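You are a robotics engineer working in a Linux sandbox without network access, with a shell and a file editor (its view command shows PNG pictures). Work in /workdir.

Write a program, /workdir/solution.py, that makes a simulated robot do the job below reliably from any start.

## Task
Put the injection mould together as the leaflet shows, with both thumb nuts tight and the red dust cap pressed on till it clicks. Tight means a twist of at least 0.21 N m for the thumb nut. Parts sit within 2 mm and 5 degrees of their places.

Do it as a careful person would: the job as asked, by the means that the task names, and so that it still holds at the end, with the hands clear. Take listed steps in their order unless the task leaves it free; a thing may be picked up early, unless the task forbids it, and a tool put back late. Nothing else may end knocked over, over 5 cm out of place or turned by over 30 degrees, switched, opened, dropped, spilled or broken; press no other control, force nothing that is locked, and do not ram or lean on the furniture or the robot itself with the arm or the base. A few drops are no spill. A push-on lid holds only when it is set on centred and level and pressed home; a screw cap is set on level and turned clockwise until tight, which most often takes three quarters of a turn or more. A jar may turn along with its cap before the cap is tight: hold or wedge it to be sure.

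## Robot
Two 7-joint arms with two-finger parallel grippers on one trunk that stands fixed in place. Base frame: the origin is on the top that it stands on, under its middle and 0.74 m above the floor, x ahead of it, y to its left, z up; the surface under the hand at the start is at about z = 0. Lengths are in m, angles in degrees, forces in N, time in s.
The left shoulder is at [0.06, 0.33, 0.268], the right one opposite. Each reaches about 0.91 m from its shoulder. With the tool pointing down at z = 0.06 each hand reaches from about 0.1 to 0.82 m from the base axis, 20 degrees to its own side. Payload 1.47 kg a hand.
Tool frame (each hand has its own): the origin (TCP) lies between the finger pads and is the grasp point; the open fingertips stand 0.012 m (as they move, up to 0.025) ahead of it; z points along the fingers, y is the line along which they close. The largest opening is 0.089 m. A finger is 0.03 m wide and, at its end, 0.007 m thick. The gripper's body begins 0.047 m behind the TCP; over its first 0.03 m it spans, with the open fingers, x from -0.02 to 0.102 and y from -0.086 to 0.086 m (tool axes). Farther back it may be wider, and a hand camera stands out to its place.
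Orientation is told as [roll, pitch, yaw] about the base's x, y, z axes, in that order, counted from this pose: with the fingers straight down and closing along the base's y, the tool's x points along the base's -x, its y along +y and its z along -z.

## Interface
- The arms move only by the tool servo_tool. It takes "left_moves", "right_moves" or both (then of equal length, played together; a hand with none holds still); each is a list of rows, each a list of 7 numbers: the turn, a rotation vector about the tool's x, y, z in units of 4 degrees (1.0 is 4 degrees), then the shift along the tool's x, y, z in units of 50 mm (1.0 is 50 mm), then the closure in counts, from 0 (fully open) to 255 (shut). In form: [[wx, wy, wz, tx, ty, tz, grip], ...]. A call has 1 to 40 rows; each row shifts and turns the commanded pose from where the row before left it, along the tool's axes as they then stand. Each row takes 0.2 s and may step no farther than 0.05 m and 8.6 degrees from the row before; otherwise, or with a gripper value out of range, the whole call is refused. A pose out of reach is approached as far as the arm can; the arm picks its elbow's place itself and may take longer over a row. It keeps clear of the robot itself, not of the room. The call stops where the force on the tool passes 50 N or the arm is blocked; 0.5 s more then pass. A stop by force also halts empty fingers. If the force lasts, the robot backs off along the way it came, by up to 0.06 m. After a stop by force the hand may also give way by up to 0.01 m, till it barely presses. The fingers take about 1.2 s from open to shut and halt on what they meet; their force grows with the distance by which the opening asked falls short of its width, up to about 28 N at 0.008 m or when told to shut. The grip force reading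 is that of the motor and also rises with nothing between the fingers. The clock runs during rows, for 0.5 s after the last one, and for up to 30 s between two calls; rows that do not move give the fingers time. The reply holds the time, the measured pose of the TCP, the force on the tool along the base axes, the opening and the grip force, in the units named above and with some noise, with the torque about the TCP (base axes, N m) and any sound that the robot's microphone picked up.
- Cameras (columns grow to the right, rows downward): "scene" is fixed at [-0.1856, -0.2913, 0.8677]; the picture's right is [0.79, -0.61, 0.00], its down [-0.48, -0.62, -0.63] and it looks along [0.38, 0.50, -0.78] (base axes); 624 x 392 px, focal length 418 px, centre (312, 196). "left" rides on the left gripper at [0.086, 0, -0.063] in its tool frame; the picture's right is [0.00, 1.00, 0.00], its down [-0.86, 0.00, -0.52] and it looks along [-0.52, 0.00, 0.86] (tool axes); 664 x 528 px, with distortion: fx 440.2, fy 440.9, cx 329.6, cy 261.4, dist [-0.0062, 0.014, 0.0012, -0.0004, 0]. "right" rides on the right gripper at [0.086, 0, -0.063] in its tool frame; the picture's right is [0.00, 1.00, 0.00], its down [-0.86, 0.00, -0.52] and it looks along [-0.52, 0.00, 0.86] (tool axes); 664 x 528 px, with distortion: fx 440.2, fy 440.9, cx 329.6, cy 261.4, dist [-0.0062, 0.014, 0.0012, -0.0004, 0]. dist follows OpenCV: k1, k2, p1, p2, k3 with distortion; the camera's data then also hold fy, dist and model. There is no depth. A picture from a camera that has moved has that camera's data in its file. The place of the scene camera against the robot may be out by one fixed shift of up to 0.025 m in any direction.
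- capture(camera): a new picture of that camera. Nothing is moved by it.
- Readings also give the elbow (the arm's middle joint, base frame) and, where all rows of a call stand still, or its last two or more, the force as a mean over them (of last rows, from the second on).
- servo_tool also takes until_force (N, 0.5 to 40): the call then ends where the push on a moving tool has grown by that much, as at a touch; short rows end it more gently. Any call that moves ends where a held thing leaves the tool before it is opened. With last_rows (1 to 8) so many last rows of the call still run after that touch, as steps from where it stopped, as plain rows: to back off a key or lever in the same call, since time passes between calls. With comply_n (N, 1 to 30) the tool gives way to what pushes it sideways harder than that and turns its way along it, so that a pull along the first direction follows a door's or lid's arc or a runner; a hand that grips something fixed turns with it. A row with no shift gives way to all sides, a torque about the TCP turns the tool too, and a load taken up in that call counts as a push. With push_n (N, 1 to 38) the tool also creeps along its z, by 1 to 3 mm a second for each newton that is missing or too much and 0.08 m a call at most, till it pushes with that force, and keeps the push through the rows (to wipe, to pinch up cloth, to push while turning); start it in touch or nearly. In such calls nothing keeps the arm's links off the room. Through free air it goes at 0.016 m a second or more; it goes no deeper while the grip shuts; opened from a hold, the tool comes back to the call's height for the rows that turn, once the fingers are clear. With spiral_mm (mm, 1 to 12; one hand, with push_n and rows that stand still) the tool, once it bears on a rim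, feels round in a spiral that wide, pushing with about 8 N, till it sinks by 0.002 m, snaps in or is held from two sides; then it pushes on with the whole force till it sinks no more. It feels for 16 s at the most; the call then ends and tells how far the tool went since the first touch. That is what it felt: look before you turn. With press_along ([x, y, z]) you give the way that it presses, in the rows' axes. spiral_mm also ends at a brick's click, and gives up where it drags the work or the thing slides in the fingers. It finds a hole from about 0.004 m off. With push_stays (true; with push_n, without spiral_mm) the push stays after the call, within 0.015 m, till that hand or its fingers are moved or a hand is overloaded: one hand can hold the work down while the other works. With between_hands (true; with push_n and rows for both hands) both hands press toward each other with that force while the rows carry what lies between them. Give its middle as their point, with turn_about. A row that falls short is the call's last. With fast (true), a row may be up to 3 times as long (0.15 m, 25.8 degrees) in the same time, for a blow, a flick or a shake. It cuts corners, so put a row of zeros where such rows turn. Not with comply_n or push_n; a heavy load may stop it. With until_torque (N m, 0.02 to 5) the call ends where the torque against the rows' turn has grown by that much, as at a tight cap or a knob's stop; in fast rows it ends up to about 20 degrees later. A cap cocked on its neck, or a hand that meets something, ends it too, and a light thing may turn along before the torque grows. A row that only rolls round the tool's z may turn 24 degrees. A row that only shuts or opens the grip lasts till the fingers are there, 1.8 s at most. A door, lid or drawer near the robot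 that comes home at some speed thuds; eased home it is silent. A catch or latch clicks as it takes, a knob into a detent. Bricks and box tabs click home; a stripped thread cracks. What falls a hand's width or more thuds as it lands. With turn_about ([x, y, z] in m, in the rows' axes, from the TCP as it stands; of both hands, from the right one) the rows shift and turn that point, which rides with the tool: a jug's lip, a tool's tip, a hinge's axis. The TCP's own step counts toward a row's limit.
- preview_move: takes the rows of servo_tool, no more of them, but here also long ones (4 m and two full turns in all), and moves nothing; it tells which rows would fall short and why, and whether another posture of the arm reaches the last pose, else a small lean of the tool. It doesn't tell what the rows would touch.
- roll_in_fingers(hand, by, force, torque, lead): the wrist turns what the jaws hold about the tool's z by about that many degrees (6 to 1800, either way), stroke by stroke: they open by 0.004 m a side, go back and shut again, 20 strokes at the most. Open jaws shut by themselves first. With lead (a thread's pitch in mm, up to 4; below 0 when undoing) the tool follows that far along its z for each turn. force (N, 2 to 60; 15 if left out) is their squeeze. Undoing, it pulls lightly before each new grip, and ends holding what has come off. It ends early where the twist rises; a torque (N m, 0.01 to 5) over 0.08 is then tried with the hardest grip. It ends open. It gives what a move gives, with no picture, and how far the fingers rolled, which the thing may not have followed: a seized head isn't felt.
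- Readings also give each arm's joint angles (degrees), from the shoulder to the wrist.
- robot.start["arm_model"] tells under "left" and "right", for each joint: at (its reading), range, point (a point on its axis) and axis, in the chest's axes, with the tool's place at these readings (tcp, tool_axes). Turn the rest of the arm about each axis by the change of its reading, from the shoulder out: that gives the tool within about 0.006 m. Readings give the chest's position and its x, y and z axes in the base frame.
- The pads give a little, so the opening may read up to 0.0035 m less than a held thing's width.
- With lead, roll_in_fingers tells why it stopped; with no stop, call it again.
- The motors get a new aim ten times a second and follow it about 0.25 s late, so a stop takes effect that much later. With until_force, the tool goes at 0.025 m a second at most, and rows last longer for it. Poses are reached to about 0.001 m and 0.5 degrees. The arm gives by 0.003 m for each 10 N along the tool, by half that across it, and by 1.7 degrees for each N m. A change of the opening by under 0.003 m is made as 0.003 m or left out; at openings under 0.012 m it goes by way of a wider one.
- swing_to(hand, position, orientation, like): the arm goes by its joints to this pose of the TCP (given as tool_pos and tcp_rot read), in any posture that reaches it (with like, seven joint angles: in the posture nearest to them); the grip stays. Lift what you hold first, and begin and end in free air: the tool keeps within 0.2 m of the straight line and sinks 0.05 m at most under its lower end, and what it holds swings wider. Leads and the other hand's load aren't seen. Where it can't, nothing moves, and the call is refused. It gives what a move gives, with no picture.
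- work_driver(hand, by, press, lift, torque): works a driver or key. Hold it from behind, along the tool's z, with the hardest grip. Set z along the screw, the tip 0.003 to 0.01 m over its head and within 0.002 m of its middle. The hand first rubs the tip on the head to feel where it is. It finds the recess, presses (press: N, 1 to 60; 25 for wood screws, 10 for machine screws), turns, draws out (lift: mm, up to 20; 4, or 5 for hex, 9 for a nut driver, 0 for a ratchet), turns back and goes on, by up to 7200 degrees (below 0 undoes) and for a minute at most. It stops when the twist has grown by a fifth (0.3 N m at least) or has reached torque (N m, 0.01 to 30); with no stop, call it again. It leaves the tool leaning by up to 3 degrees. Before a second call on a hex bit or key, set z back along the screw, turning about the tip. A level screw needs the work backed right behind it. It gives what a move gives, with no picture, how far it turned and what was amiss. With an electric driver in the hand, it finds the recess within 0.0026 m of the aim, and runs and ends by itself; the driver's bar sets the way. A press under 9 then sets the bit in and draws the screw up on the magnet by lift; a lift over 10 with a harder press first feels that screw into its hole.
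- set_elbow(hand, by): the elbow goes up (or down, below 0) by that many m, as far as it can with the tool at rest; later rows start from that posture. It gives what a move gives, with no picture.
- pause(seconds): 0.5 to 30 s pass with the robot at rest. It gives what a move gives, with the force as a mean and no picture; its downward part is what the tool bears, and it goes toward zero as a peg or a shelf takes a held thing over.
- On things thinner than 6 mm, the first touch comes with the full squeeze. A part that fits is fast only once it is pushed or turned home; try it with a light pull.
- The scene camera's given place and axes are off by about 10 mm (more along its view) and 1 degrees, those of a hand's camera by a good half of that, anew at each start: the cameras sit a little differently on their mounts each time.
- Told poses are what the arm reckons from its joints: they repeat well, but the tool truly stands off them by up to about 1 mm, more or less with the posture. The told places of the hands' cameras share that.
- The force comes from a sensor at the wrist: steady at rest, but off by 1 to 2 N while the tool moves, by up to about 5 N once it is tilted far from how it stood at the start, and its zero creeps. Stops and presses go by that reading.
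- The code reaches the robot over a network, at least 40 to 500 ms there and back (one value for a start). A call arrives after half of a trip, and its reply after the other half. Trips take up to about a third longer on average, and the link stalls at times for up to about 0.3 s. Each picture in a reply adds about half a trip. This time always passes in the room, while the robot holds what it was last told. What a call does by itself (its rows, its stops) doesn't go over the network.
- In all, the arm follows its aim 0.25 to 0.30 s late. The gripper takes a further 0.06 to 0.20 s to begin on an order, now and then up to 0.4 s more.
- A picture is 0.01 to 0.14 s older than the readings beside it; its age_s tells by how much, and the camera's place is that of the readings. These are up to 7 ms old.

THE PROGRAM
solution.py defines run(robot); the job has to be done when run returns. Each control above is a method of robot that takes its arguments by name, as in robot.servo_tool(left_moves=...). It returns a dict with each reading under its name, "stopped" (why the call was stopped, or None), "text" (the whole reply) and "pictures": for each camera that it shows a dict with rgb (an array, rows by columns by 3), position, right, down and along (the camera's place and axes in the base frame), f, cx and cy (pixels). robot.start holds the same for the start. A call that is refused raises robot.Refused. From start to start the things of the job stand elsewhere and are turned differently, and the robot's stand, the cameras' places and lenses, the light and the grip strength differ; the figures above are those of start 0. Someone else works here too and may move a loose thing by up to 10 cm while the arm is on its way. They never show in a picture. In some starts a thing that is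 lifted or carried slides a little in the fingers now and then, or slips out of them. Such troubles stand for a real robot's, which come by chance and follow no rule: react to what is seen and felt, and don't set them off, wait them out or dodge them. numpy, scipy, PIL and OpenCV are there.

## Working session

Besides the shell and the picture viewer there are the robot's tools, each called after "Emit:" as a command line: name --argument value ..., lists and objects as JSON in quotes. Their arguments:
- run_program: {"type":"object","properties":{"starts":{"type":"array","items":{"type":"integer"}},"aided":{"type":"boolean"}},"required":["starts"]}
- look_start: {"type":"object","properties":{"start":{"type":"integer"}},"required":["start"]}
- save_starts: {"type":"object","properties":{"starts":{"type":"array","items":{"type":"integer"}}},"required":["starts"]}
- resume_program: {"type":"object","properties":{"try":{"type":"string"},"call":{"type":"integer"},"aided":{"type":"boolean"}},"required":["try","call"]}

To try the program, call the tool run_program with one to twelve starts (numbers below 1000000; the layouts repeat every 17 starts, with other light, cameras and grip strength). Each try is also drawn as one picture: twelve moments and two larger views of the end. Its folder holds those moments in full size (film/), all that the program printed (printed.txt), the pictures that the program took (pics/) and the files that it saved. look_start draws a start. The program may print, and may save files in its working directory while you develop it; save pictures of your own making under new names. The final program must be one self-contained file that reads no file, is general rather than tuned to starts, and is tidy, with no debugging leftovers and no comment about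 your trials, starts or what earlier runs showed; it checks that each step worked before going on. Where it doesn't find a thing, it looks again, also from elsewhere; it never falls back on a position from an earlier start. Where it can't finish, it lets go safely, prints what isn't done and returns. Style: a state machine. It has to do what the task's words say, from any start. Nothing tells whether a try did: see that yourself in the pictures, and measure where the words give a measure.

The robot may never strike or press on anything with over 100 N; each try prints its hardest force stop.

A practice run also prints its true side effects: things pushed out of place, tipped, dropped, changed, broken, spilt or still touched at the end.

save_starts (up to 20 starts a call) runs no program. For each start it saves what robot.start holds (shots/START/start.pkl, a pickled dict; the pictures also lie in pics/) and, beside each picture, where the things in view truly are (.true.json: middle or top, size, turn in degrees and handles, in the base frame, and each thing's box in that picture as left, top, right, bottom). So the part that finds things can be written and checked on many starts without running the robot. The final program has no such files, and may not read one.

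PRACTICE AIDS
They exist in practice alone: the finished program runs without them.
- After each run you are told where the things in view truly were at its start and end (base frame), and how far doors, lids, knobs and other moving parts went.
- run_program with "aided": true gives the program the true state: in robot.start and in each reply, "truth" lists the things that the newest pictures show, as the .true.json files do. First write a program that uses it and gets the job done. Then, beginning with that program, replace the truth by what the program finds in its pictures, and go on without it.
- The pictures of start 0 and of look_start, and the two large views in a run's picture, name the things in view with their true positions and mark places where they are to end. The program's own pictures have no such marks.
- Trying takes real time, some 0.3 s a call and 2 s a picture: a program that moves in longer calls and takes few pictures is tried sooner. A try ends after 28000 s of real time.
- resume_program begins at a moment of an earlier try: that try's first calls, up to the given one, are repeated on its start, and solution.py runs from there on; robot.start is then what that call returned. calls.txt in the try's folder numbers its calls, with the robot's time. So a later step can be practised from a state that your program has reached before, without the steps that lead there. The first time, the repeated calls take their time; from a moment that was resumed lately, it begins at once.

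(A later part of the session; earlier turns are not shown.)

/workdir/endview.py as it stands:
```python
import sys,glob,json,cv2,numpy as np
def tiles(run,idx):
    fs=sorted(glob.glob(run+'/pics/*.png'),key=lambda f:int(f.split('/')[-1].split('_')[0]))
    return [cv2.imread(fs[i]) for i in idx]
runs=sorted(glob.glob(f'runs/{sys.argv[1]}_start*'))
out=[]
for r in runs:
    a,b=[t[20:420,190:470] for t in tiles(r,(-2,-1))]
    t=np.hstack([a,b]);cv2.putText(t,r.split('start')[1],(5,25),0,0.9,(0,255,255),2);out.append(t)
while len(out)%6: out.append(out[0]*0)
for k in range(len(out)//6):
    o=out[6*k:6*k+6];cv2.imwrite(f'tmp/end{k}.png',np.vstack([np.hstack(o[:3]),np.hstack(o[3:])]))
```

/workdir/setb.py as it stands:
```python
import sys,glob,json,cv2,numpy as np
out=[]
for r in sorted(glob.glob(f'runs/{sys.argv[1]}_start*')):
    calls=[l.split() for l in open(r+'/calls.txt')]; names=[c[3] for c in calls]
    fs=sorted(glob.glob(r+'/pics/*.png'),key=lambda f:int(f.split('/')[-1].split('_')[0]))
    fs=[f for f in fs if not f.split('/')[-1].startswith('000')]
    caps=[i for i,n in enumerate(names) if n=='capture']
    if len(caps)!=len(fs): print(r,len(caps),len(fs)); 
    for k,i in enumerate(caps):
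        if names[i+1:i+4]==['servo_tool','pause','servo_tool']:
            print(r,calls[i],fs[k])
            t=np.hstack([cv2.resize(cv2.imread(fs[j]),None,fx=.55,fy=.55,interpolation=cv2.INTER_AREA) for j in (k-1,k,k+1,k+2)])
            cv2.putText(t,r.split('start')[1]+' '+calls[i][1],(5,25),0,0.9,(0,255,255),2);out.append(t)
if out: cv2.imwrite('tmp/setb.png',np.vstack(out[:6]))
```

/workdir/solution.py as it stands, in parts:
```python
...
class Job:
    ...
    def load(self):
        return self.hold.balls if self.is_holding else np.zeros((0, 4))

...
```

View /workdir/tmp/m.png

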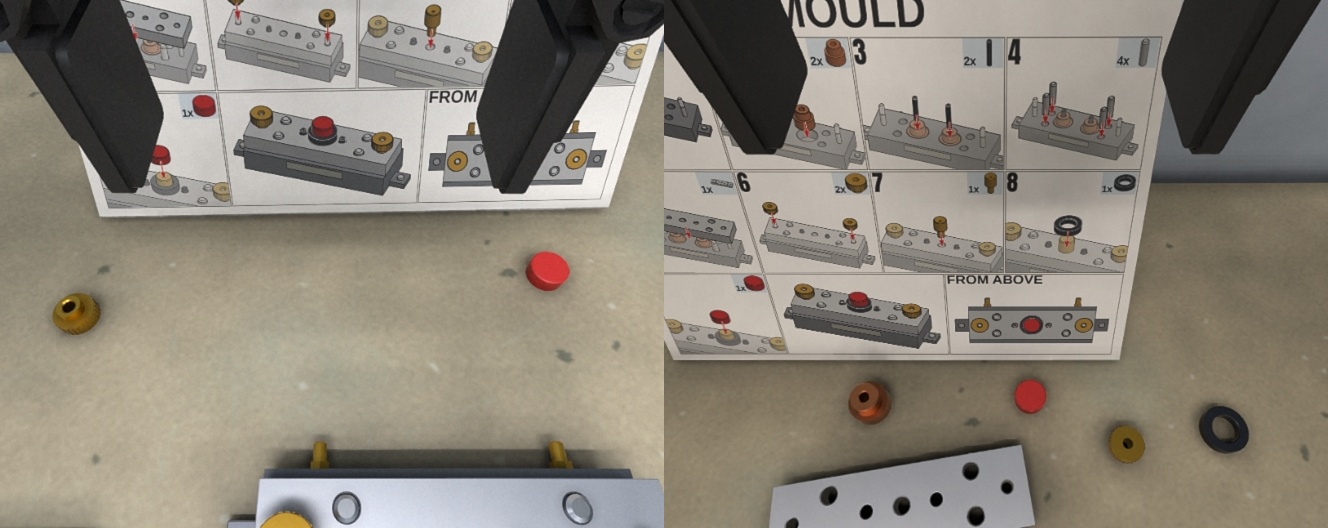

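Emit:
run_program --starts '[112,113,114,115,116,117,118,119,120,121,122,123]' --aided false

```text
start 112: the program ran to its end; ended at 1510 s after 698 calls; force stops 0; side effects: none; picture: runs/034_start112/film.png
truly, at the start (base frame, m): guide pillar middle [0.345, 0.233, 0.021], turned 90.0 degrees; guide pillar middle [0.417, 0.25, 0.021], turned 60.0 degrees; guide pillar middle [0.205, 0.349, 0.021], turned -36.0 degrees; guide pillar middle [0.156, 0.256, 0.021], turned 10.0 degrees; core insert middle [0.223, 0.158, 0.016], turned 46.0 degrees; core pin middle [0.358, -0.149, 0.027], turned -88.0 degrees; core insert middle [0.342, 0.284, 0.016], turned 170.0 degrees; core pin middle [0.36, -0.193, 0.027], turned -88.0 degrees; cavity plate middle [0.398, 0.004, 0.01], turned 100.0 degrees; sprue bush middle [0.197, -0.077, 0.02], turned 100.0 degrees; locating ring middle [0.175, 0.048, 0.005], turned 77.0 degrees; dust cap middle [0.268, -0.142, 0.006], turned 18.0 degrees; thumb nut middle [0.27, -0.267, 0.009], turned 86.0 degrees; thumb nut middle [0.125, -0.18, 0.009], turned 165.0 degrees; mould leaflet middle [0.59, 0.024, 0.133], turned -88.0 degrees; pin block middle [0.36, -0.197, 0.008], turned -88.0 degrees
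truly, at the end (base frame, m): guide pillar middle [0.296, -0.036, 0.033], turned 15.0 degrees; guide pillar middle [0.296, 0.076, 0.033], turned 9.0 degrees; guide pillar middle [0.264, -0.036, 0.033], turned -96.0 degrees; guide pillar middle [0.264, 0.076, 0.033], turned 84.0 degrees; core pin middle [0.28, 0.047, 0.034], turned -27.0 degrees; core insert middle [0.28, -0.007, 0.028], turned 158.0 degrees; core pin middle [0.28, -0.007, 0.034], turned -28.0 degrees; cavity plate middle [0.28, 0.02, 0.04], turned 90.0 degrees; locating ring middle [0.28, 0.02, 0.055], turned 42.0 degrees; dust cap middle [0.28, 0.02, 0.067], turned 33.0 degrees; thumb nut middle [0.28, 0.103, 0.059], turned 89.0 degrees; thumb nut middle [0.28, -0.063, 0.059], turned -165.0 degrees
carry: stopped (left hand): the held thing left the tool; the commanded pose is now the measured one
recover: the guide pillar is not in the fingers
carry: stopped in row 2 (left hand): the held thing left the tool; the commanded pose is now the measured one
recover: the sprue bush is not in the fingers
carry: stopped in row 3 (right hand): the held thing left the tool; the commanded pose is now the measured one
recover: the locating ring is not in the fingers
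The mould is assembled.

start 113: the program ran to its end; ended at 1509 s after 658 calls; force stops 0; side effects: none; picture: runs/034_start113/film.png
truly, at the start (base frame, m): guide pillar middle [0.414, 0.309, 0.021], turned 168.0 degrees; guide pillar middle [0.454, 0.3, 0.021], turned -64.0 degrees; guide pillar middle [0.287, 0.154, 0.021], turned 46.0 degrees; guide pillar middle [0.372, 0.137, 0.021], turned 160.0 degrees; core insert middle [0.155, 0.05, 0.016], turned -144.0 degrees; core insert middle [0.295, 0.257, 0.016], turned 61.0 degrees; cavity plate middle [0.349, -0.093, 0.01], turned 66.0 degrees; sprue bush middle [0.363, -0.348, 0.02], turned 88.0 degrees; locating ring middle [0.423, -0.275, 0.005], turned 110.0 degrees; dust cap middle [0.337, -0.242, 0.006], turned -132.0 degrees; thumb nut middle [0.038, -0.208, 0.009], turned 147.0 degrees; thumb nut middle [0.358, -0.307, 0.009], turned 0.0 degrees; mould leaflet middle [0.566, -0.049, 0.133], turned -92.0 degrees; pillar block middle [0.21, 0.355, 0.008], turned -90.0 degrees; pin block middle [0.187, -0.185, 0.008], turned -96.0 degrees
truly, at the end (base frame, m): guide pillar middle [0.246, 0.014, 0.033], turned 78.0 degrees; guide pillar middle [0.246, 0.126, 0.033], turned -110.0 degrees; guide pillar middle [0.214, 0.014, 0.033], turned 17.0 degrees; core insert middle [0.23, 0.097, 0.028], turned -100.0 degrees; core pin middle [0.23, 0.097, 0.034], turned -39.0 degrees; core insert middle [0.23, 0.044, 0.028], turned 69.0 degrees; core pin middle [0.23, 0.044, 0.034], turned -50.0 degrees; cavity plate middle [0.23, 0.071, 0.04], turned 90.0 degrees; locating ring middle [0.23, 0.071, 0.055], turned 110.0 degrees; dust cap middle [0.23, 0.071, 0.067],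 turned -27.0 degrees; thumb nut middle [0.23, -0.013, 0.059], turned 151.0 degrees; thumb nut middle [0.23, 0.153, 0.059], turned 9.0 degrees
approach: it found no way there; nothing moved
The mould is assembled.

start 114: the program ran to its end; ended at 1328 s after 624 calls; force stops 0; side effects: none; picture: runs/034_start114/film.png
truly, at the start (base frame, m): guide pillar middle [0.431, 0.157, 0.021], turned 74.0 degrees; guide pillar middle [0.275, 0.397, 0.021], turned -149.0 degrees; guide pillar middle [0.209, 0.179, 0.021], turned 125.0 degrees; guide pillar middle [0.369, 0.254, 0.021], turned -117.0 degrees; core insert middle [0.17, -0.024, 0.016], turned -49.0 degrees; core pin middle [0.369, -0.214, 0.027], turned -74.0 degrees; core insert middle [0.375, 0.127, 0.016], turned -161.0 degrees; core pin middle [0.381, -0.257, 0.027], turned -74.0 degrees; cavity plate middle [0.392, -0.049, 0.01], turned -97.0 degrees; sprue bush middle [0.458, -0.202, 0.02], turned 51.0 degrees; locating ring middle [0.381, -0.419, 0.005], turned -168.0 degrees; dust cap middle [0.185, -0.177, 0.006], turned 42.0 degrees; thumb nut middle [0.198, -0.118, 0.009], turned -14.0 degrees; thumb nut middle [0.166, -0.405, 0.009], turned 177.0 degrees; mould leaflet middle [0.602, -0.047, 0.133], turned -94.0 degrees; pillar block middle [0.26, 0.255, 0.008], turned -90.0 degrees
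truly, at the end (base frame, m): guide pillar middle [0.296, 0.026, 0.033], turned 59.0 degrees; guide pillar middle [0.264, -0.086, 0.033], turned 166.0 degrees; guide pillar middle [0.264, 0.026, 0.033], turned 65.0 degrees; guide pillar middle [0.296, -0.086, 0.033], turned 166.0 degrees; core insert middle [0.28, -0.057, 0.028], turned -69.0 degrees; core pin middle [0.28, -0.003, 0.034], turned 1.0 degrees; core pin middle [0.28, -0.058, 0.034], turned 1.0 degrees; cavity plate middle [0.28, -0.029, 0.04], turned -90.0 degrees; locating ring middle [0.28, -0.03, 0.055], turned -157.0 degrees; dust cap middle [0.28, -0.03, 0.068], turned 23.0 degrees; thumb nut middle [0.28, 0.053, 0.059], turned 24.0 degrees; thumb nut middle [0.28, -0.113, 0.059], turned -132.0 degrees
The mould is assembled.

start 115: the program ran to its end; ended at 1381 s after 611 calls; force stops 0; side effects: none; picture: runs/034_start115/film.png
truly, at the start (base frame, m): guide pillar middle [0.474, 0.219, 0.021], turned 37.0 degrees; guide pillar middle [0.421, 0.269, 0.021], turned -105.0 degrees; guide pillar middle [0.4, 0.388, 0.021], turned 46.0 degrees; guide pillar middle [0.123, -0.025, 0.021], turned 113.0 degrees; core insert middle [0.481, 0.346, 0.016], turned 110.0 degrees; core insert middle [0.177, 0.047, 0.016], turned 175.0 degrees; cavity plate middle [0.394, 0.142, 0.01], turned 101.0 degrees; sprue bush middle [0.328, -0.169, 0.02], turned -177.0 degrees; locating ring middle [0.315, -0.357, 0.005], turned -36.0 degrees; dust cap middle [0.338, -0.099, 0.006], turned 108.0 degrees; thumb nut middle [0.405, -0.064, 0.009], turned -118.0 degrees; thumb nut middle [0.223, -0.328, 0.009], turned -97.0 degrees; mould leaflet middle [0.61, 0.019, 0.133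], turned -92.0 degrees; pillar block middle [0.26, 0.355, 0.008], turned -90.0 degrees; pin block middle [0.195, -0.13, 0.008], turned -52.0 degrees
truly, at the end (base frame, m): guide pillar middle [0.296, 0.126, 0.033], turned 10.0 degrees; guide pillar middle [0.296, 0.014, 0.033], turned 167.0 degrees; guide pillar middle [0.264, 0.126, 0.033], turned -44.0 degrees; guide pillar middle [0.264, 0.014, 0.033], turned 39.0 degrees; core insert middle [0.28, 0.043, 0.028], turned 67.0 degrees; core pin middle [0.28, 0.097, 0.034], turned 25.0 degrees; core insert middle [0.28, 0.097, 0.028], turned -139.0 degrees; core pin middle [0.28, 0.043, 0.034], turned -25.0 degrees; cavity plate middle [0.28, 0.07, 0.04], turned 90.0 degrees; sprue bush middle [0.28, 0.07, 0.05], turned -147.0 degrees; locating ring middle [0.28, 0.07, 0.055], turned 55.0 degrees; dust cap middle [0.28, 0.07, 0.067], turned 153.0 degrees; thumb nut middle [0.28, 0.153, 0.059], turned -69.0 degrees; thumb nut middle [0.28, -0.013, 0.059], turned -87.0 degrees
The mould is assembled.

start 116: the program ran to its end; ended at 1741 s after 711 calls; force stops 0; side effects: none; picture: runs/034_start116/film.png
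truly, at the start (base frame, m): guide pillar middle [0.298, 0.117, 0.021], turned 9.0 degrees; guide pillar middle [0.315, -0.154, 0.021], turned 176.0 degrees; guide pillar middle [0.402, -0.074, 0.021], turned 59.0 degrees; guide pillar middle [0.287, 0.2, 0.021], turned -93.0 degrees; core insert middle [0.158, -0.077, 0.016], turned -14.0 degrees; core pin middle [0.102, -0.439, 0.027], turned -120.0 degrees; core insert middle [0.287, 0.029, 0.016], turned 32.0 degrees; core pin middle [0.079, -0.477, 0.027], turned -120.0 degrees; cavity plate middle [0.35, -0.294, 0.01], turned 87.0 degrees; sprue bush middle [0.161, -0.579, 0.02], turned 78.0 degrees; locating ring middle [0.427, -0.409, 0.005], turned 42.0 degrees; dust cap middle [0.334, -0.631, 0.006], turned -72.0 degrees; thumb nut middle [0.27, -0.572, 0.009], turned 115.0 degrees; thumb nut middle [0.284, -0.504, 0.009], turned -106.0 degrees; mould leaflet middle [0.543, -0.132, 0.133], turned -91.0 degrees; pin block middle [0.077, -0.481, 0.008], turned -120.0 degrees
truly, at the end (base frame, m): guide pillar middle [0.214, -0.174, 0.033], turned -80.0 degrees; guide pillar middle [0.246, -0.286, 0.033], turned -154.0 degrees; guide pillar middle [0.246, -0.174, 0.033], turned 44.0 degrees; guide pillar middle [0.214, -0.286, 0.033], turned 117.0 degrees; core pin middle [0.231, -0.257, 0.034], turned -16.0 degrees; core pin middle [0.23, -0.203, 0.034], turned 15.0 degrees; cavity plate middle [0.23, -0.23, 0.04], turned 90.0 degrees; locating ring middle [0.23, -0.23, 0.055], turned -168.0 degrees; dust cap middle [0.23, -0.23, 0.067], turned -12.0 degrees; thumb nut middle [0.23, -0.313, 0.059], turned 124.0 degrees; thumb nut middle [0.23, -0.147, 0.059], turned -119.0 degrees
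carry: stopped in row 3 (right hand): the held thing left the tool; the commanded pose is now the measured one
recover: the locating ring is not in the fingers
The mould is assembled.

start 117: the program ran to its end; ended at 1217 s after 607 calls; force stops 0; side effects: none; picture: runs/034_start117/film.png
truly, at the start (base frame, m): guide pillar middle [0.232, -0.05, 0.021], turned -144.0 degrees; guide pillar middle [0.336, 0.053, 0.021], turned 22.0 degrees; guide pillar middle [0.102, 0.145, 0.021], turned 98.0 degrees; guide pillar middle [0.426, 0.221, 0.021], turned 146.0 degrees; core insert middle [0.323, -0.017, 0.016], turned -77.0 degrees; core pin middle [0.335, -0.444, 0.027], turned -88.0 degrees; core insert middle [0.355, 0.127, 0.016], turned 30.0 degrees; core pin middle [0.337, -0.488, 0.027], turned -88.0 degrees; cavity plate middle [0.406, -0.257, 0.01], turned -117.0 degrees; sprue bush middle [0.2, -0.267, 0.02], turned -129.0 degrees; locating ring middle [0.186, -0.177, 0.005], turned -42.0 degrees; dust cap middle [0.477, -0.568, 0.006], turned -59.0 degrees; thumb nut middle [0.167, -0.554, 0.009], turned 6.0 degrees; thumb nut middle [0.285, -0.617, 0.009], turned 125.0 degrees; mould leaflet middle [0.608, -0.206, 0.133], turned -90.0 degrees; pin block middle [0.337, -0.492, 0.008], turned -88.0 degrees
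truly, at the end (base frame, m): guide pillar middle [0.264, -0.124, 0.033], turned -54.0 degrees; guide pillar middle [0.296, -0.124, 0.033], turned 67.0 degrees; guide pillar middle [0.264, -0.236, 0.033], turned -22.0 degrees; guide pillar middle [0.296, -0.236, 0.033], turned 72.0 degrees; core insert middle [0.28, -0.153, 0.028], turned -59.0 degrees; core pin middle [0.28, -0.153, 0.034], turned 10.0 degrees; core pin middle [0.28, -0.207, 0.034], turned 3.0 degrees; cavity plate middle [0.28, -0.18, 0.04], turned -90.0 degrees; sprue bush middle [0.281, -0.18, 0.05], turned -114.0 degrees; locating ring middle [0.281, -0.18, 0.055], turned -13.0 degrees; dust cap middle [0.281, -0.18, 0.067], turned -14.0 degrees; thumb nut middle [0.28, -0.263, 0.059], turned 59.0 degrees; thumb nut middle [0.28, -0.097, 0.059], turned 162.0 degrees
The mould is assembled.

start 118: the program ran to its end; ended at 2081 s after 931 calls; force stops 0; side effects: none; picture: runs/034_start118/film.png
truly, at the start (base frame, m): guide pillar middle [0.093, 0.233, 0.021], turned 16.0 degrees; guide pillar middle [0.304, 0.191, 0.021], turned -179.0 degrees; guide pillar middle [0.265, 0.123, 0.021], turned -146.0 degrees; guide pillar middle [0.456, 0.154, 0.021], turned 155.0 degrees; core insert middle [0.337, 0.311, 0.016], turned 97.0 degrees; core pin middle [0.284, -0.243, 0.027], turned -87.0 degrees; core insert middle [0.454, 0.224, 0.016], turned 145.0 degrees; core pin middle [0.286, -0.287, 0.027], turned -87.0 degrees; cavity plate middle [0.373, -0.008, 0.01], turned -80.0 degrees; sprue bush middle [0.434, -0.283, 0.02], turned -116.0 degrees; locating ring middle [0.176, -0.322, 0.005], turned -34.0 degrees; dust cap middle [0.471, -0.195, 0.006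], turned 103.0 degrees; thumb nut middle [0.378, -0.156, 0.009], turned 41.0 degrees; thumb nut middle [0.204, -0.142, 0.009], turned -137.0 degrees; pillar block middle [0.26, 0.255, 0.008], turned -90.0 degrees; pin block middle [0.286, -0.291, 0.008], turned -87.0 degrees
truly, at the end (base frame, m): guide pillar middle [0.264, 0.026, 0.033], turned 136.0 degrees; guide pillar middle [0.264, -0.086, 0.033], turned -120.0 degrees; guide pillar middle [0.296, -0.086, 0.033], turned 169.0 degrees; guide pillar middle [0.296, 0.026, 0.033], turned 125.0 degrees; core insert middle [0.28, -0.056, 0.028], turned 97.0 degrees; core pin middle [0.28, -0.003, 0.034], turned -14.0 degrees; core pin middle [0.28, -0.056, 0.034], turned -46.0 degrees; cavity plate middle [0.28, -0.031, 0.04], turned -90.0 degrees; sprue bush middle [0.28, -0.03, 0.05], turned -101.0 degrees; locating ring middle [0.28, -0.03, 0.055], turned -94.0 degrees; dust cap middle [0.28, -0.03, 0.067], turned 88.0 degrees; thumb nut middle [0.28, 0.053, 0.059], turned 1.0 degrees; thumb nut middle [0.28, -0.113, 0.059], turned -140.0 degrees
carry: stopped (left hand): the held thing left the tool; the commanded pose is now the measured one
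recover: the core pin is not in the fingers
carry: stopped (left hand): the held thing left the tool; the commanded pose is now the measured one
recover: the guide pillar is not in the fingers
carry: stopped (right hand): the held thing left the tool; the commanded pose is now the measured one
recover: the guide pillar is not in the fingers
The mould is assembled.

start 119: the program ran to its end; ended at 1319 s after 619 calls; force stops 0; side effects: none; picture: runs/034_start119/film.png
truly, at the start (base frame, m): guide pillar middle [0.208, 0.408, 0.021], turned 39.0 degrees; guide pillar middle [0.398, 0.354, 0.021], turned 14.0 degrees; guide pillar middle [0.363, 0.325, 0.021], turned -121.0 degrees; guide pillar middle [0.111, 0.232, 0.021], turned 127.0 degrees; core insert middle [0.471, 0.138, 0.016], turned 174.0 degrees; core insert middle [0.54, 0.395, 0.016], turned 74.0 degrees; cavity plate middle [0.391, 0.099, 0.01], turned -81.0 degrees; sprue bush middle [0.137, 0.021, 0.02], turned -2.0 degrees; locating ring middle [0.45, -0.172, 0.005], turned 39.0 degrees; dust cap middle [0.478, -0.004, 0.006], turned -84.0 degrees; thumb nut middle [0.108, -0.16, 0.009], turned -108.0 degrees; thumb nut middle [0.436, -0.083, 0.009], turned -143.0 degrees; mould leaflet middle [0.609, 0.12, 0.133], turned -90.0 degrees; pillar block middle [0.26, 0.405, 0.008], turned -90.0 degrees; pin block middle [0.26, -0.145, 0.008], turned -90.0 degrees
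truly, at the end (base frame, m): guide pillar middle [0.264, 0.176, 0.033], turned -22.0 degrees; guide pillar middle [0.296, 0.064, 0.033], turned -60.0 degrees; guide pillar middle [0.296, 0.176, 0.033], turned 149.0 degrees; guide pillar middle [0.264, 0.064, 0.033], turned -69.0 degrees; core pin middle [0.279, 0.147, 0.034], turned -30.0 degrees; core pin middle [0.28, 0.093, 0.034], turned -45.0 degrees; cavity plate middle [0.28, 0.12, 0.04], turned -90.0 degrees; locating ring middle [0.28, 0.12, 0.055], turned 40.0 degrees; dust cap middle [0.28, 0.12, 0.067], turned -54.0 degrees; thumb nut middle [0.28, 0.037, 0.059], turned -96.0 degrees; thumb nut middle [0.28, 0.203, 0.059], turned -89.0 degrees
The mould is assembled.

start 120: the program ran to its end; ended at 1452 s after 677 calls; force stops 0; side effects: none; picture: runs/034_start120/film.png
truly, at the start (base frame, m): guide pillar middle [0.354, 0.373, 0.021], turned 11.0 degrees; guide pillar middle [0.36, 0.435, 0.021], turned -59.0 degrees; guide pillar middle [0.361, 0.525, 0.021], turned 157.0 degrees; core insert middle [0.415, 0.338, 0.016], turned 125.0 degrees; core insert middle [0.161, 0.573, 0.016], turned -118.0 degrees; cavity plate middle [0.412, 0.17, 0.01], turned -86.0 degrees; sprue bush middle [0.103, -0.011, 0.02], turned 12.0 degrees; locating ring middle [0.35, -0.2, 0.005], turned -112.0 degrees; dust cap middle [0.449, -0.096, 0.006], turned -159.0 degrees; thumb nut middle [0.165, -0.202, 0.009], turned -143.0 degrees; thumb nut middle [0.162, 0.061, 0.009], turned -89.0 degrees; mould leaflet middle [0.597, 0.203, 0.133], turned -87.0 degrees; pin block middle [0.3, -0.084, 0.008], turned -127.0 degrees; pillar block middle [0.26, 0.405, 0.008], turned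 -90.0 degrees; yellow scrap tray middle [0.27, 0.795, 0.013], turned -90.0 degrees
truly, at the end (base frame, m): guide pillar middle [0.296, 0.176, 0.033], turned -79.0 degrees; guide pillar middle [0.264, 0.176, 0.033], turned -146.0 degrees; guide pillar middle [0.264, 0.064, 0.033], turned 67.0 degrees; core insert middle [0.28, 0.147, 0.028], turned 84.0 degrees; core pin middle [0.28, 0.093, 0.034], turned -98.0 degrees; core pin middle [0.28, 0.147, 0.034], turned -79.0 degrees; cavity plate middle [0.28, 0.12, 0.04], turned -90.0 degrees; sprue bush middle [0.28, 0.12, 0.05], turned 102.0 degrees; locating ring middle [0.28, 0.12, 0.055], turned -21.0 degrees; dust cap middle [0.28, 0.12, 0.068], turned -84.0 degrees; thumb nut middle [0.28, 0.203, 0.059], turned -57.0 degrees; thumb nut middle [0.28, 0.037, 0.059], turned -136.0 degrees
grasp: the core insert is not in the fingers
carry: stopped in row 2 (left hand): the held thing left the tool; the commanded pose is now the measured one
recover: the guide pillar is not in the fingers
The mould is assembled.

start 121: the program ran to its end; ended at 1215 s after 582 calls; force stops 0; side effects: none; picture: runs/034_start121/film.png
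truly, at the start (base frame, m): guide pillar middle [0.349, 0.474, 0.021], turned -113.0 degrees; guide pillar middle [0.315, 0.488, 0.021], turned 29.0 degrees; core insert middle [0.202, 0.37, 0.016], turned 166.0 degrees; core insert middle [0.426, 0.448, 0.016], turned -30.0 degrees; cavity plate middle [0.42, 0.24, 0.01], turned 65.0 degrees; sprue bush middle [0.181, 0.188, 0.02], turned 153.0 degrees; locating ring middle [0.277, 0.035, 0.005], turned -148.0 degrees; dust cap middle [0.097, 0.111, 0.006], turned -78.0 degrees; thumb nut middle [0.414, -0.195, 0.009], turned -66.0 degrees; thumb nut middle [0.448, -0.026, 0.009], turned -63.0 degrees; pillar block middle [0.26, 0.505, 0.008], turned -90.0 degrees; mould leaflet middle [0.612, 0.208, 0.133], turned -87.0 degrees; pin block middle [0.31, -0.077, 0.008], turned -125.0 degrees
truly, at the end (base frame, m): guide pillar middle [0.264, 0.276, 0.033], turned 169.0 degrees; guide pillar middle [0.296, 0.164, 0.033], turned 173.0 degrees; guide pillar middle [0.264, 0.164, 0.033], turned -19.0 degrees; guide pillar middle [0.296, 0.276, 0.033], turned -61.0 degrees; core insert middle [0.28, 0.193, 0.028], turned 111.0 degrees; core pin middle [0.28, 0.247, 0.034], turned -36.0 degrees; core insert middle [0.28, 0.247, 0.028], turned -114.0 degrees; core pin middle [0.28, 0.192, 0.034], turned -51.0 degrees; cavity plate middle [0.28, 0.221, 0.04], turned 90.0 degrees; sprue bush middle [0.281, 0.221, 0.05], turned -146.0 degrees; locating ring middle [0.28, 0.221, 0.055], turned -88.0 degrees; dust cap middle [0.281, 0.221, 0.067], turned -93.0 degrees; thumb nut middle [0.28, 0.303, 0.059], turned -91.0 degrees; thumb nut middle [0.28, 0.137, 0.059], turned -29.0 degrees
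The mould is assembled.

start 122: the program ran to its end; ended at 1602 s after 795 calls; force stops 0; side effects: none; picture: runs/034_start122/film.png
truly, at the start (base frame, m): guide pillar middle [0.201, 0.322, 0.021], turned -137.0 degrees; guide pillar middle [0.458, 0.184, 0.021], turned 35.0 degrees; guide pillar middle [0.408, 0.089, 0.021], turned -91.0 degrees; guide pillar middle [0.44, 0.141, 0.021], turned 103.0 degrees; core insert middle [0.123, 0.239, 0.016], turned 20.0 degrees; core insert middle [0.406, 0.205, 0.016], turned -96.0 degrees; cavity plate middle [0.368, -0.092, 0.01], turned -86.0 degrees; sprue bush middle [0.338, -0.401, 0.02], turned 70.0 degrees; locating ring middle [0.173, -0.367, 0.005], turned -124.0 degrees; dust cap middle [0.455, -0.18, 0.006], turned 27.0 degrees; thumb nut middle [0.46, 0.069, 0.009], turned -129.0 degrees; thumb nut middle [0.375, -0.293, 0.009], turned -141.0 degrees; mould leaflet middle [0.609, -0.034, 0.133], turned -89.0 degrees; pillar block middle [0.26, 0.205, 0.008], turned -90.0 degrees; pin block middle [0.272, -0.367, 0.008], turned -82.0 degrees
truly, at the end (base frame, m): guide pillar middle [0.264, -0.136, 0.033], turned -107.0 degrees; guide pillar middle [0.264, -0.024, 0.033], turned 64.0 degrees; guide pillar middle [0.296, -0.024, 0.033], turned -121.0 degrees; guide pillar middle [0.296, -0.136, 0.033], turned 58.0 degrees; core insert middle [0.28, -0.107, 0.028], turned 126.0 degrees; core pin middle [0.28, -0.053, 0.034], turned -8.0 degrees; core pin middle [0.28, -0.107, 0.034], turned -35.0 degrees; cavity plate middle [0.28, -0.08, 0.04], turned -90.0 degrees; locating ring middle [0.28, -0.08, 0.055], turned -49.0 degrees; dust cap middle [0.28, -0.08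, 0.067], turned 57.0 degrees; thumb nut middle [0.28, 0.003, 0.059], turned -165.0 degrees; thumb nut middle [0.28, -0.163, 0.059], turned -136.0 degrees
carry: stopped (right hand): the held thing left the tool; the commanded pose is now the measured one
recover: the sprue bush is not in the fingers
carry: stopped (right hand): the held thing left the tool; the commanded pose is now the measured one
recover: the sprue bush is not in the fingers
The mould is assembled.

start 123: the program ran to its end; ended at 1458 s after 715 calls; force stops 0; side effects: none; picture: runs/034_start123/film.png
truly, at the start (base frame, m): guide pillar middle [0.325, 0.275, 0.021], turned 4.0 degrees; core insert middle [0.403, 0.282, 0.016], turned 8.0 degrees; core insert middle [0.444, 0.472, 0.016], turned 169.0 degrees; cavity plate middle [0.395, 0.037, 0.01], turned 67.0 degrees; sprue bush middle [0.091, -0.149, 0.02], turned -29.0 degrees; locating ring middle [0.419, -0.185, 0.005], turned -167.0 degrees; dust cap middle [0.174, 0.008, 0.006], turned -114.0 degrees; thumb nut middle [0.191, 0.136, 0.009], turned 45.0 degrees; thumb nut middle [0.347, -0.135, 0.009], turned -55.0 degrees; mould leaflet middle [0.589, 0.179, 0.133], turned -94.0 degrees; pillar block middle [0.26, 0.405, 0.008], turned -90.0 degrees; pin block middle [0.281, -0.184, 0.008], turned -85.0 degrees
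truly, at the end (base frame, m): guide pillar middle [0.296, 0.176, 0.033], turned -79.0 degrees; guide pillar middle [0.264, 0.064, 0.033], turned 92.0 degrees; guide pillar middle [0.296, 0.064, 0.033], turned -137.0 degrees; guide pillar middle [0.264, 0.176, 0.033], turned 57.0 degrees; core pin middle [0.28, 0.147, 0.034], turned -104.0 degrees; core pin middle [0.28, 0.093, 0.034], turned 10.0 degrees; cavity plate middle [0.28, 0.121, 0.04], turned 90.0 degrees; locating ring middle [0.281, 0.121, 0.055], turned 179.0 degrees; dust cap middle [0.281, 0.121, 0.067], turned -118.0 degrees; thumb nut middle [0.28, 0.037, 0.059], turned -8.0 degrees; thumb nut middle [0.28, 0.203, 0.059], turned -82.0 degrees
carry: stopped in row 3 (right hand): the held thing left the tool; the commanded pose is now the measured one
recover: the cavity plate is not in the fingers
The mould is assembled.
```

```bash
cd /workdir && cmp solution.py runs/034_start112/solution.py && echo same file && python3 endview.py 034 && python3 - <<'P'
import glob,json,cv2,numpy as np
a,b=[cv2.imread(f'tmp/end{k}.png') for k in (0,1)]
cv2.imwrite('tmp/endall.png',cv2.resize(np.vstack([a,b]),None,fx=.72,fy=.72,interpolation=cv2.INTER_AREA))
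out=[]
for r in sorted(glob.glob('runs/034_start*')):
    fs=sorted(glob.glob(r+'/pics/*.json'),key=lambda f:int(f.split('/')[-1].split('_')[0]))
    P=[np.array(json.load(open(f))['position']) for f in fs]
    k=[i for i in range(len(fs)-2) if min(np.linalg.norm(P[i]-P[j]) for j in (-1,-2))<0.004][-1]
    t=cv2.imread(fs[k][:-4]+'png')[20:420,190:470].copy();cv2.putText(t,r.split('start')[1],(5,25),0,0.9,(0,255,255),2);out.append(t)
cv2.imwrite('tmp/pre.png',cv2.resize(np.vstack([np.hstack(out[:6]),np.hstack(out[6:])]),None,fx=.72,fy=.72,interpolation=cv2.INTER_AREA))
P
grep -c "left the tool" runs/034_*/printed.txt | grep -v ":0"; python3 setb.py 034 | grep 120
```

```text
same file
runs/034_start112/printed.txt:3
runs/034_start116/printed.txt:1
runs/034_start118/printed.txt:3
runs/034_start120/printed.txt:1
runs/034_start122/printed.txt:2
runs/034_start123/printed.txt:1
runs/034_start120 ['142', '266.9', 's', 'capture'] runs/034_start120/pics/172_left.png
runs/034_start120 ['289', '515.8', 's', 'capture'] runs/034_start120/pics/331_left.png
```

View /workdir/tmp/endall.png

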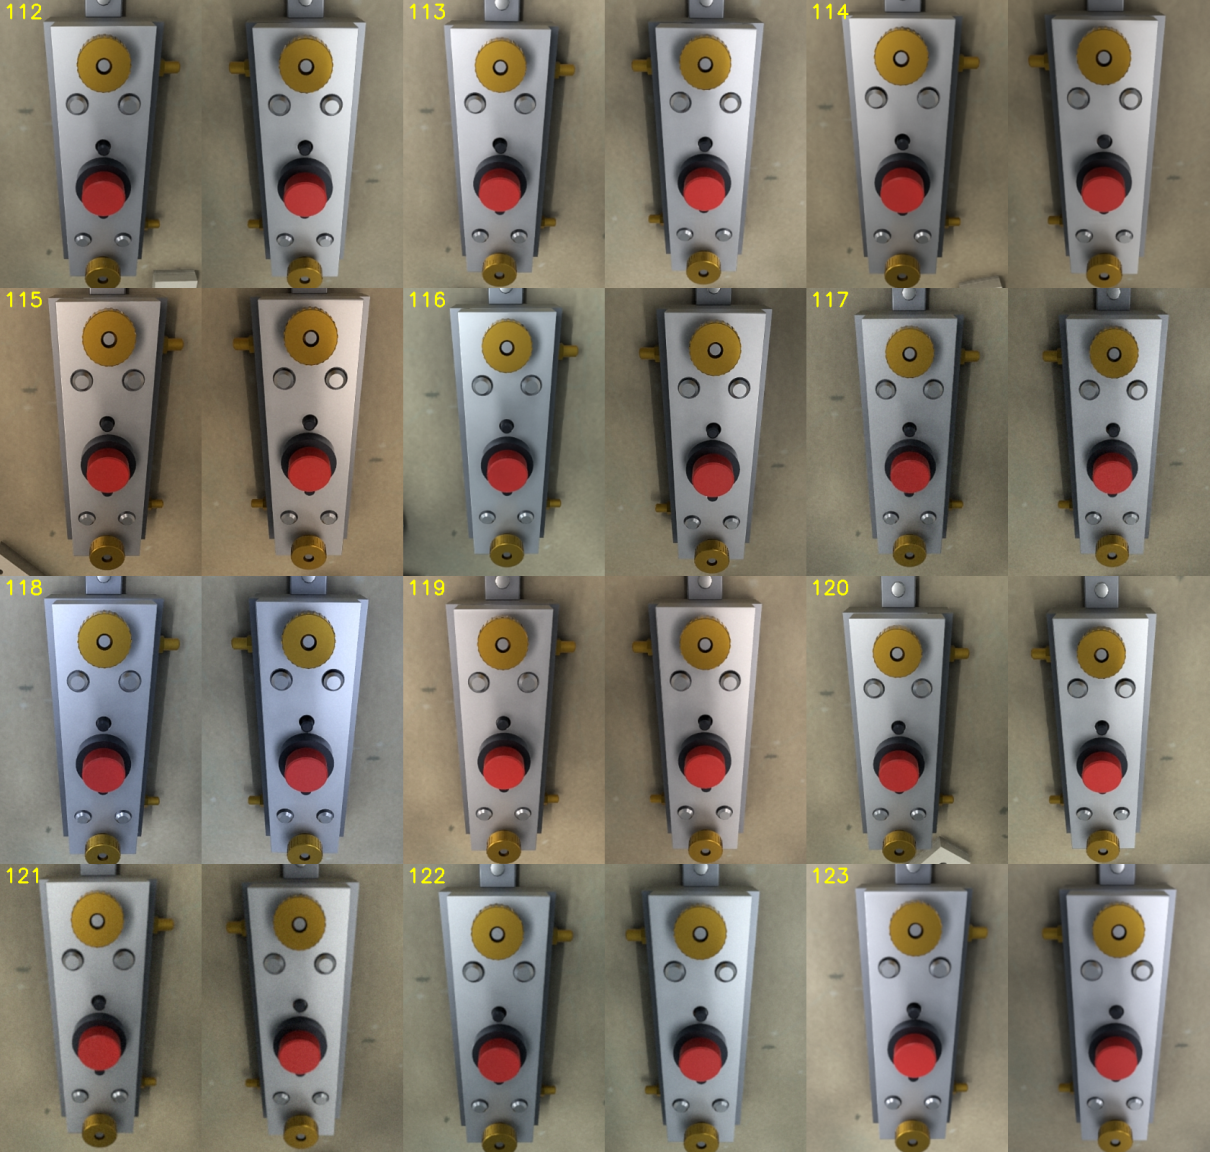

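View /workdir/tmp/pre.png

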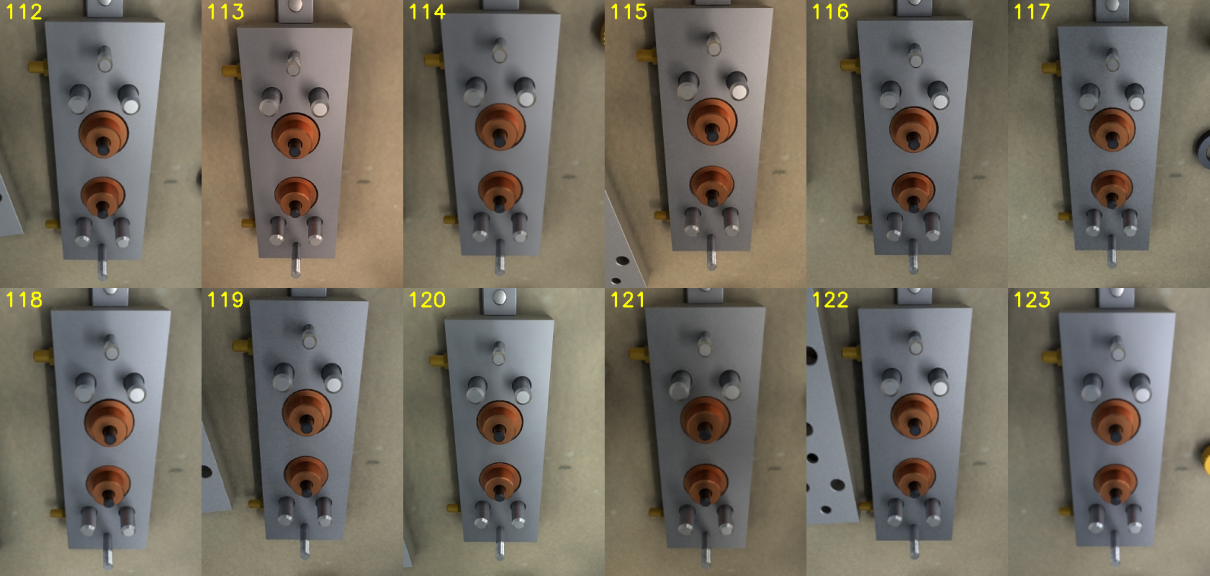

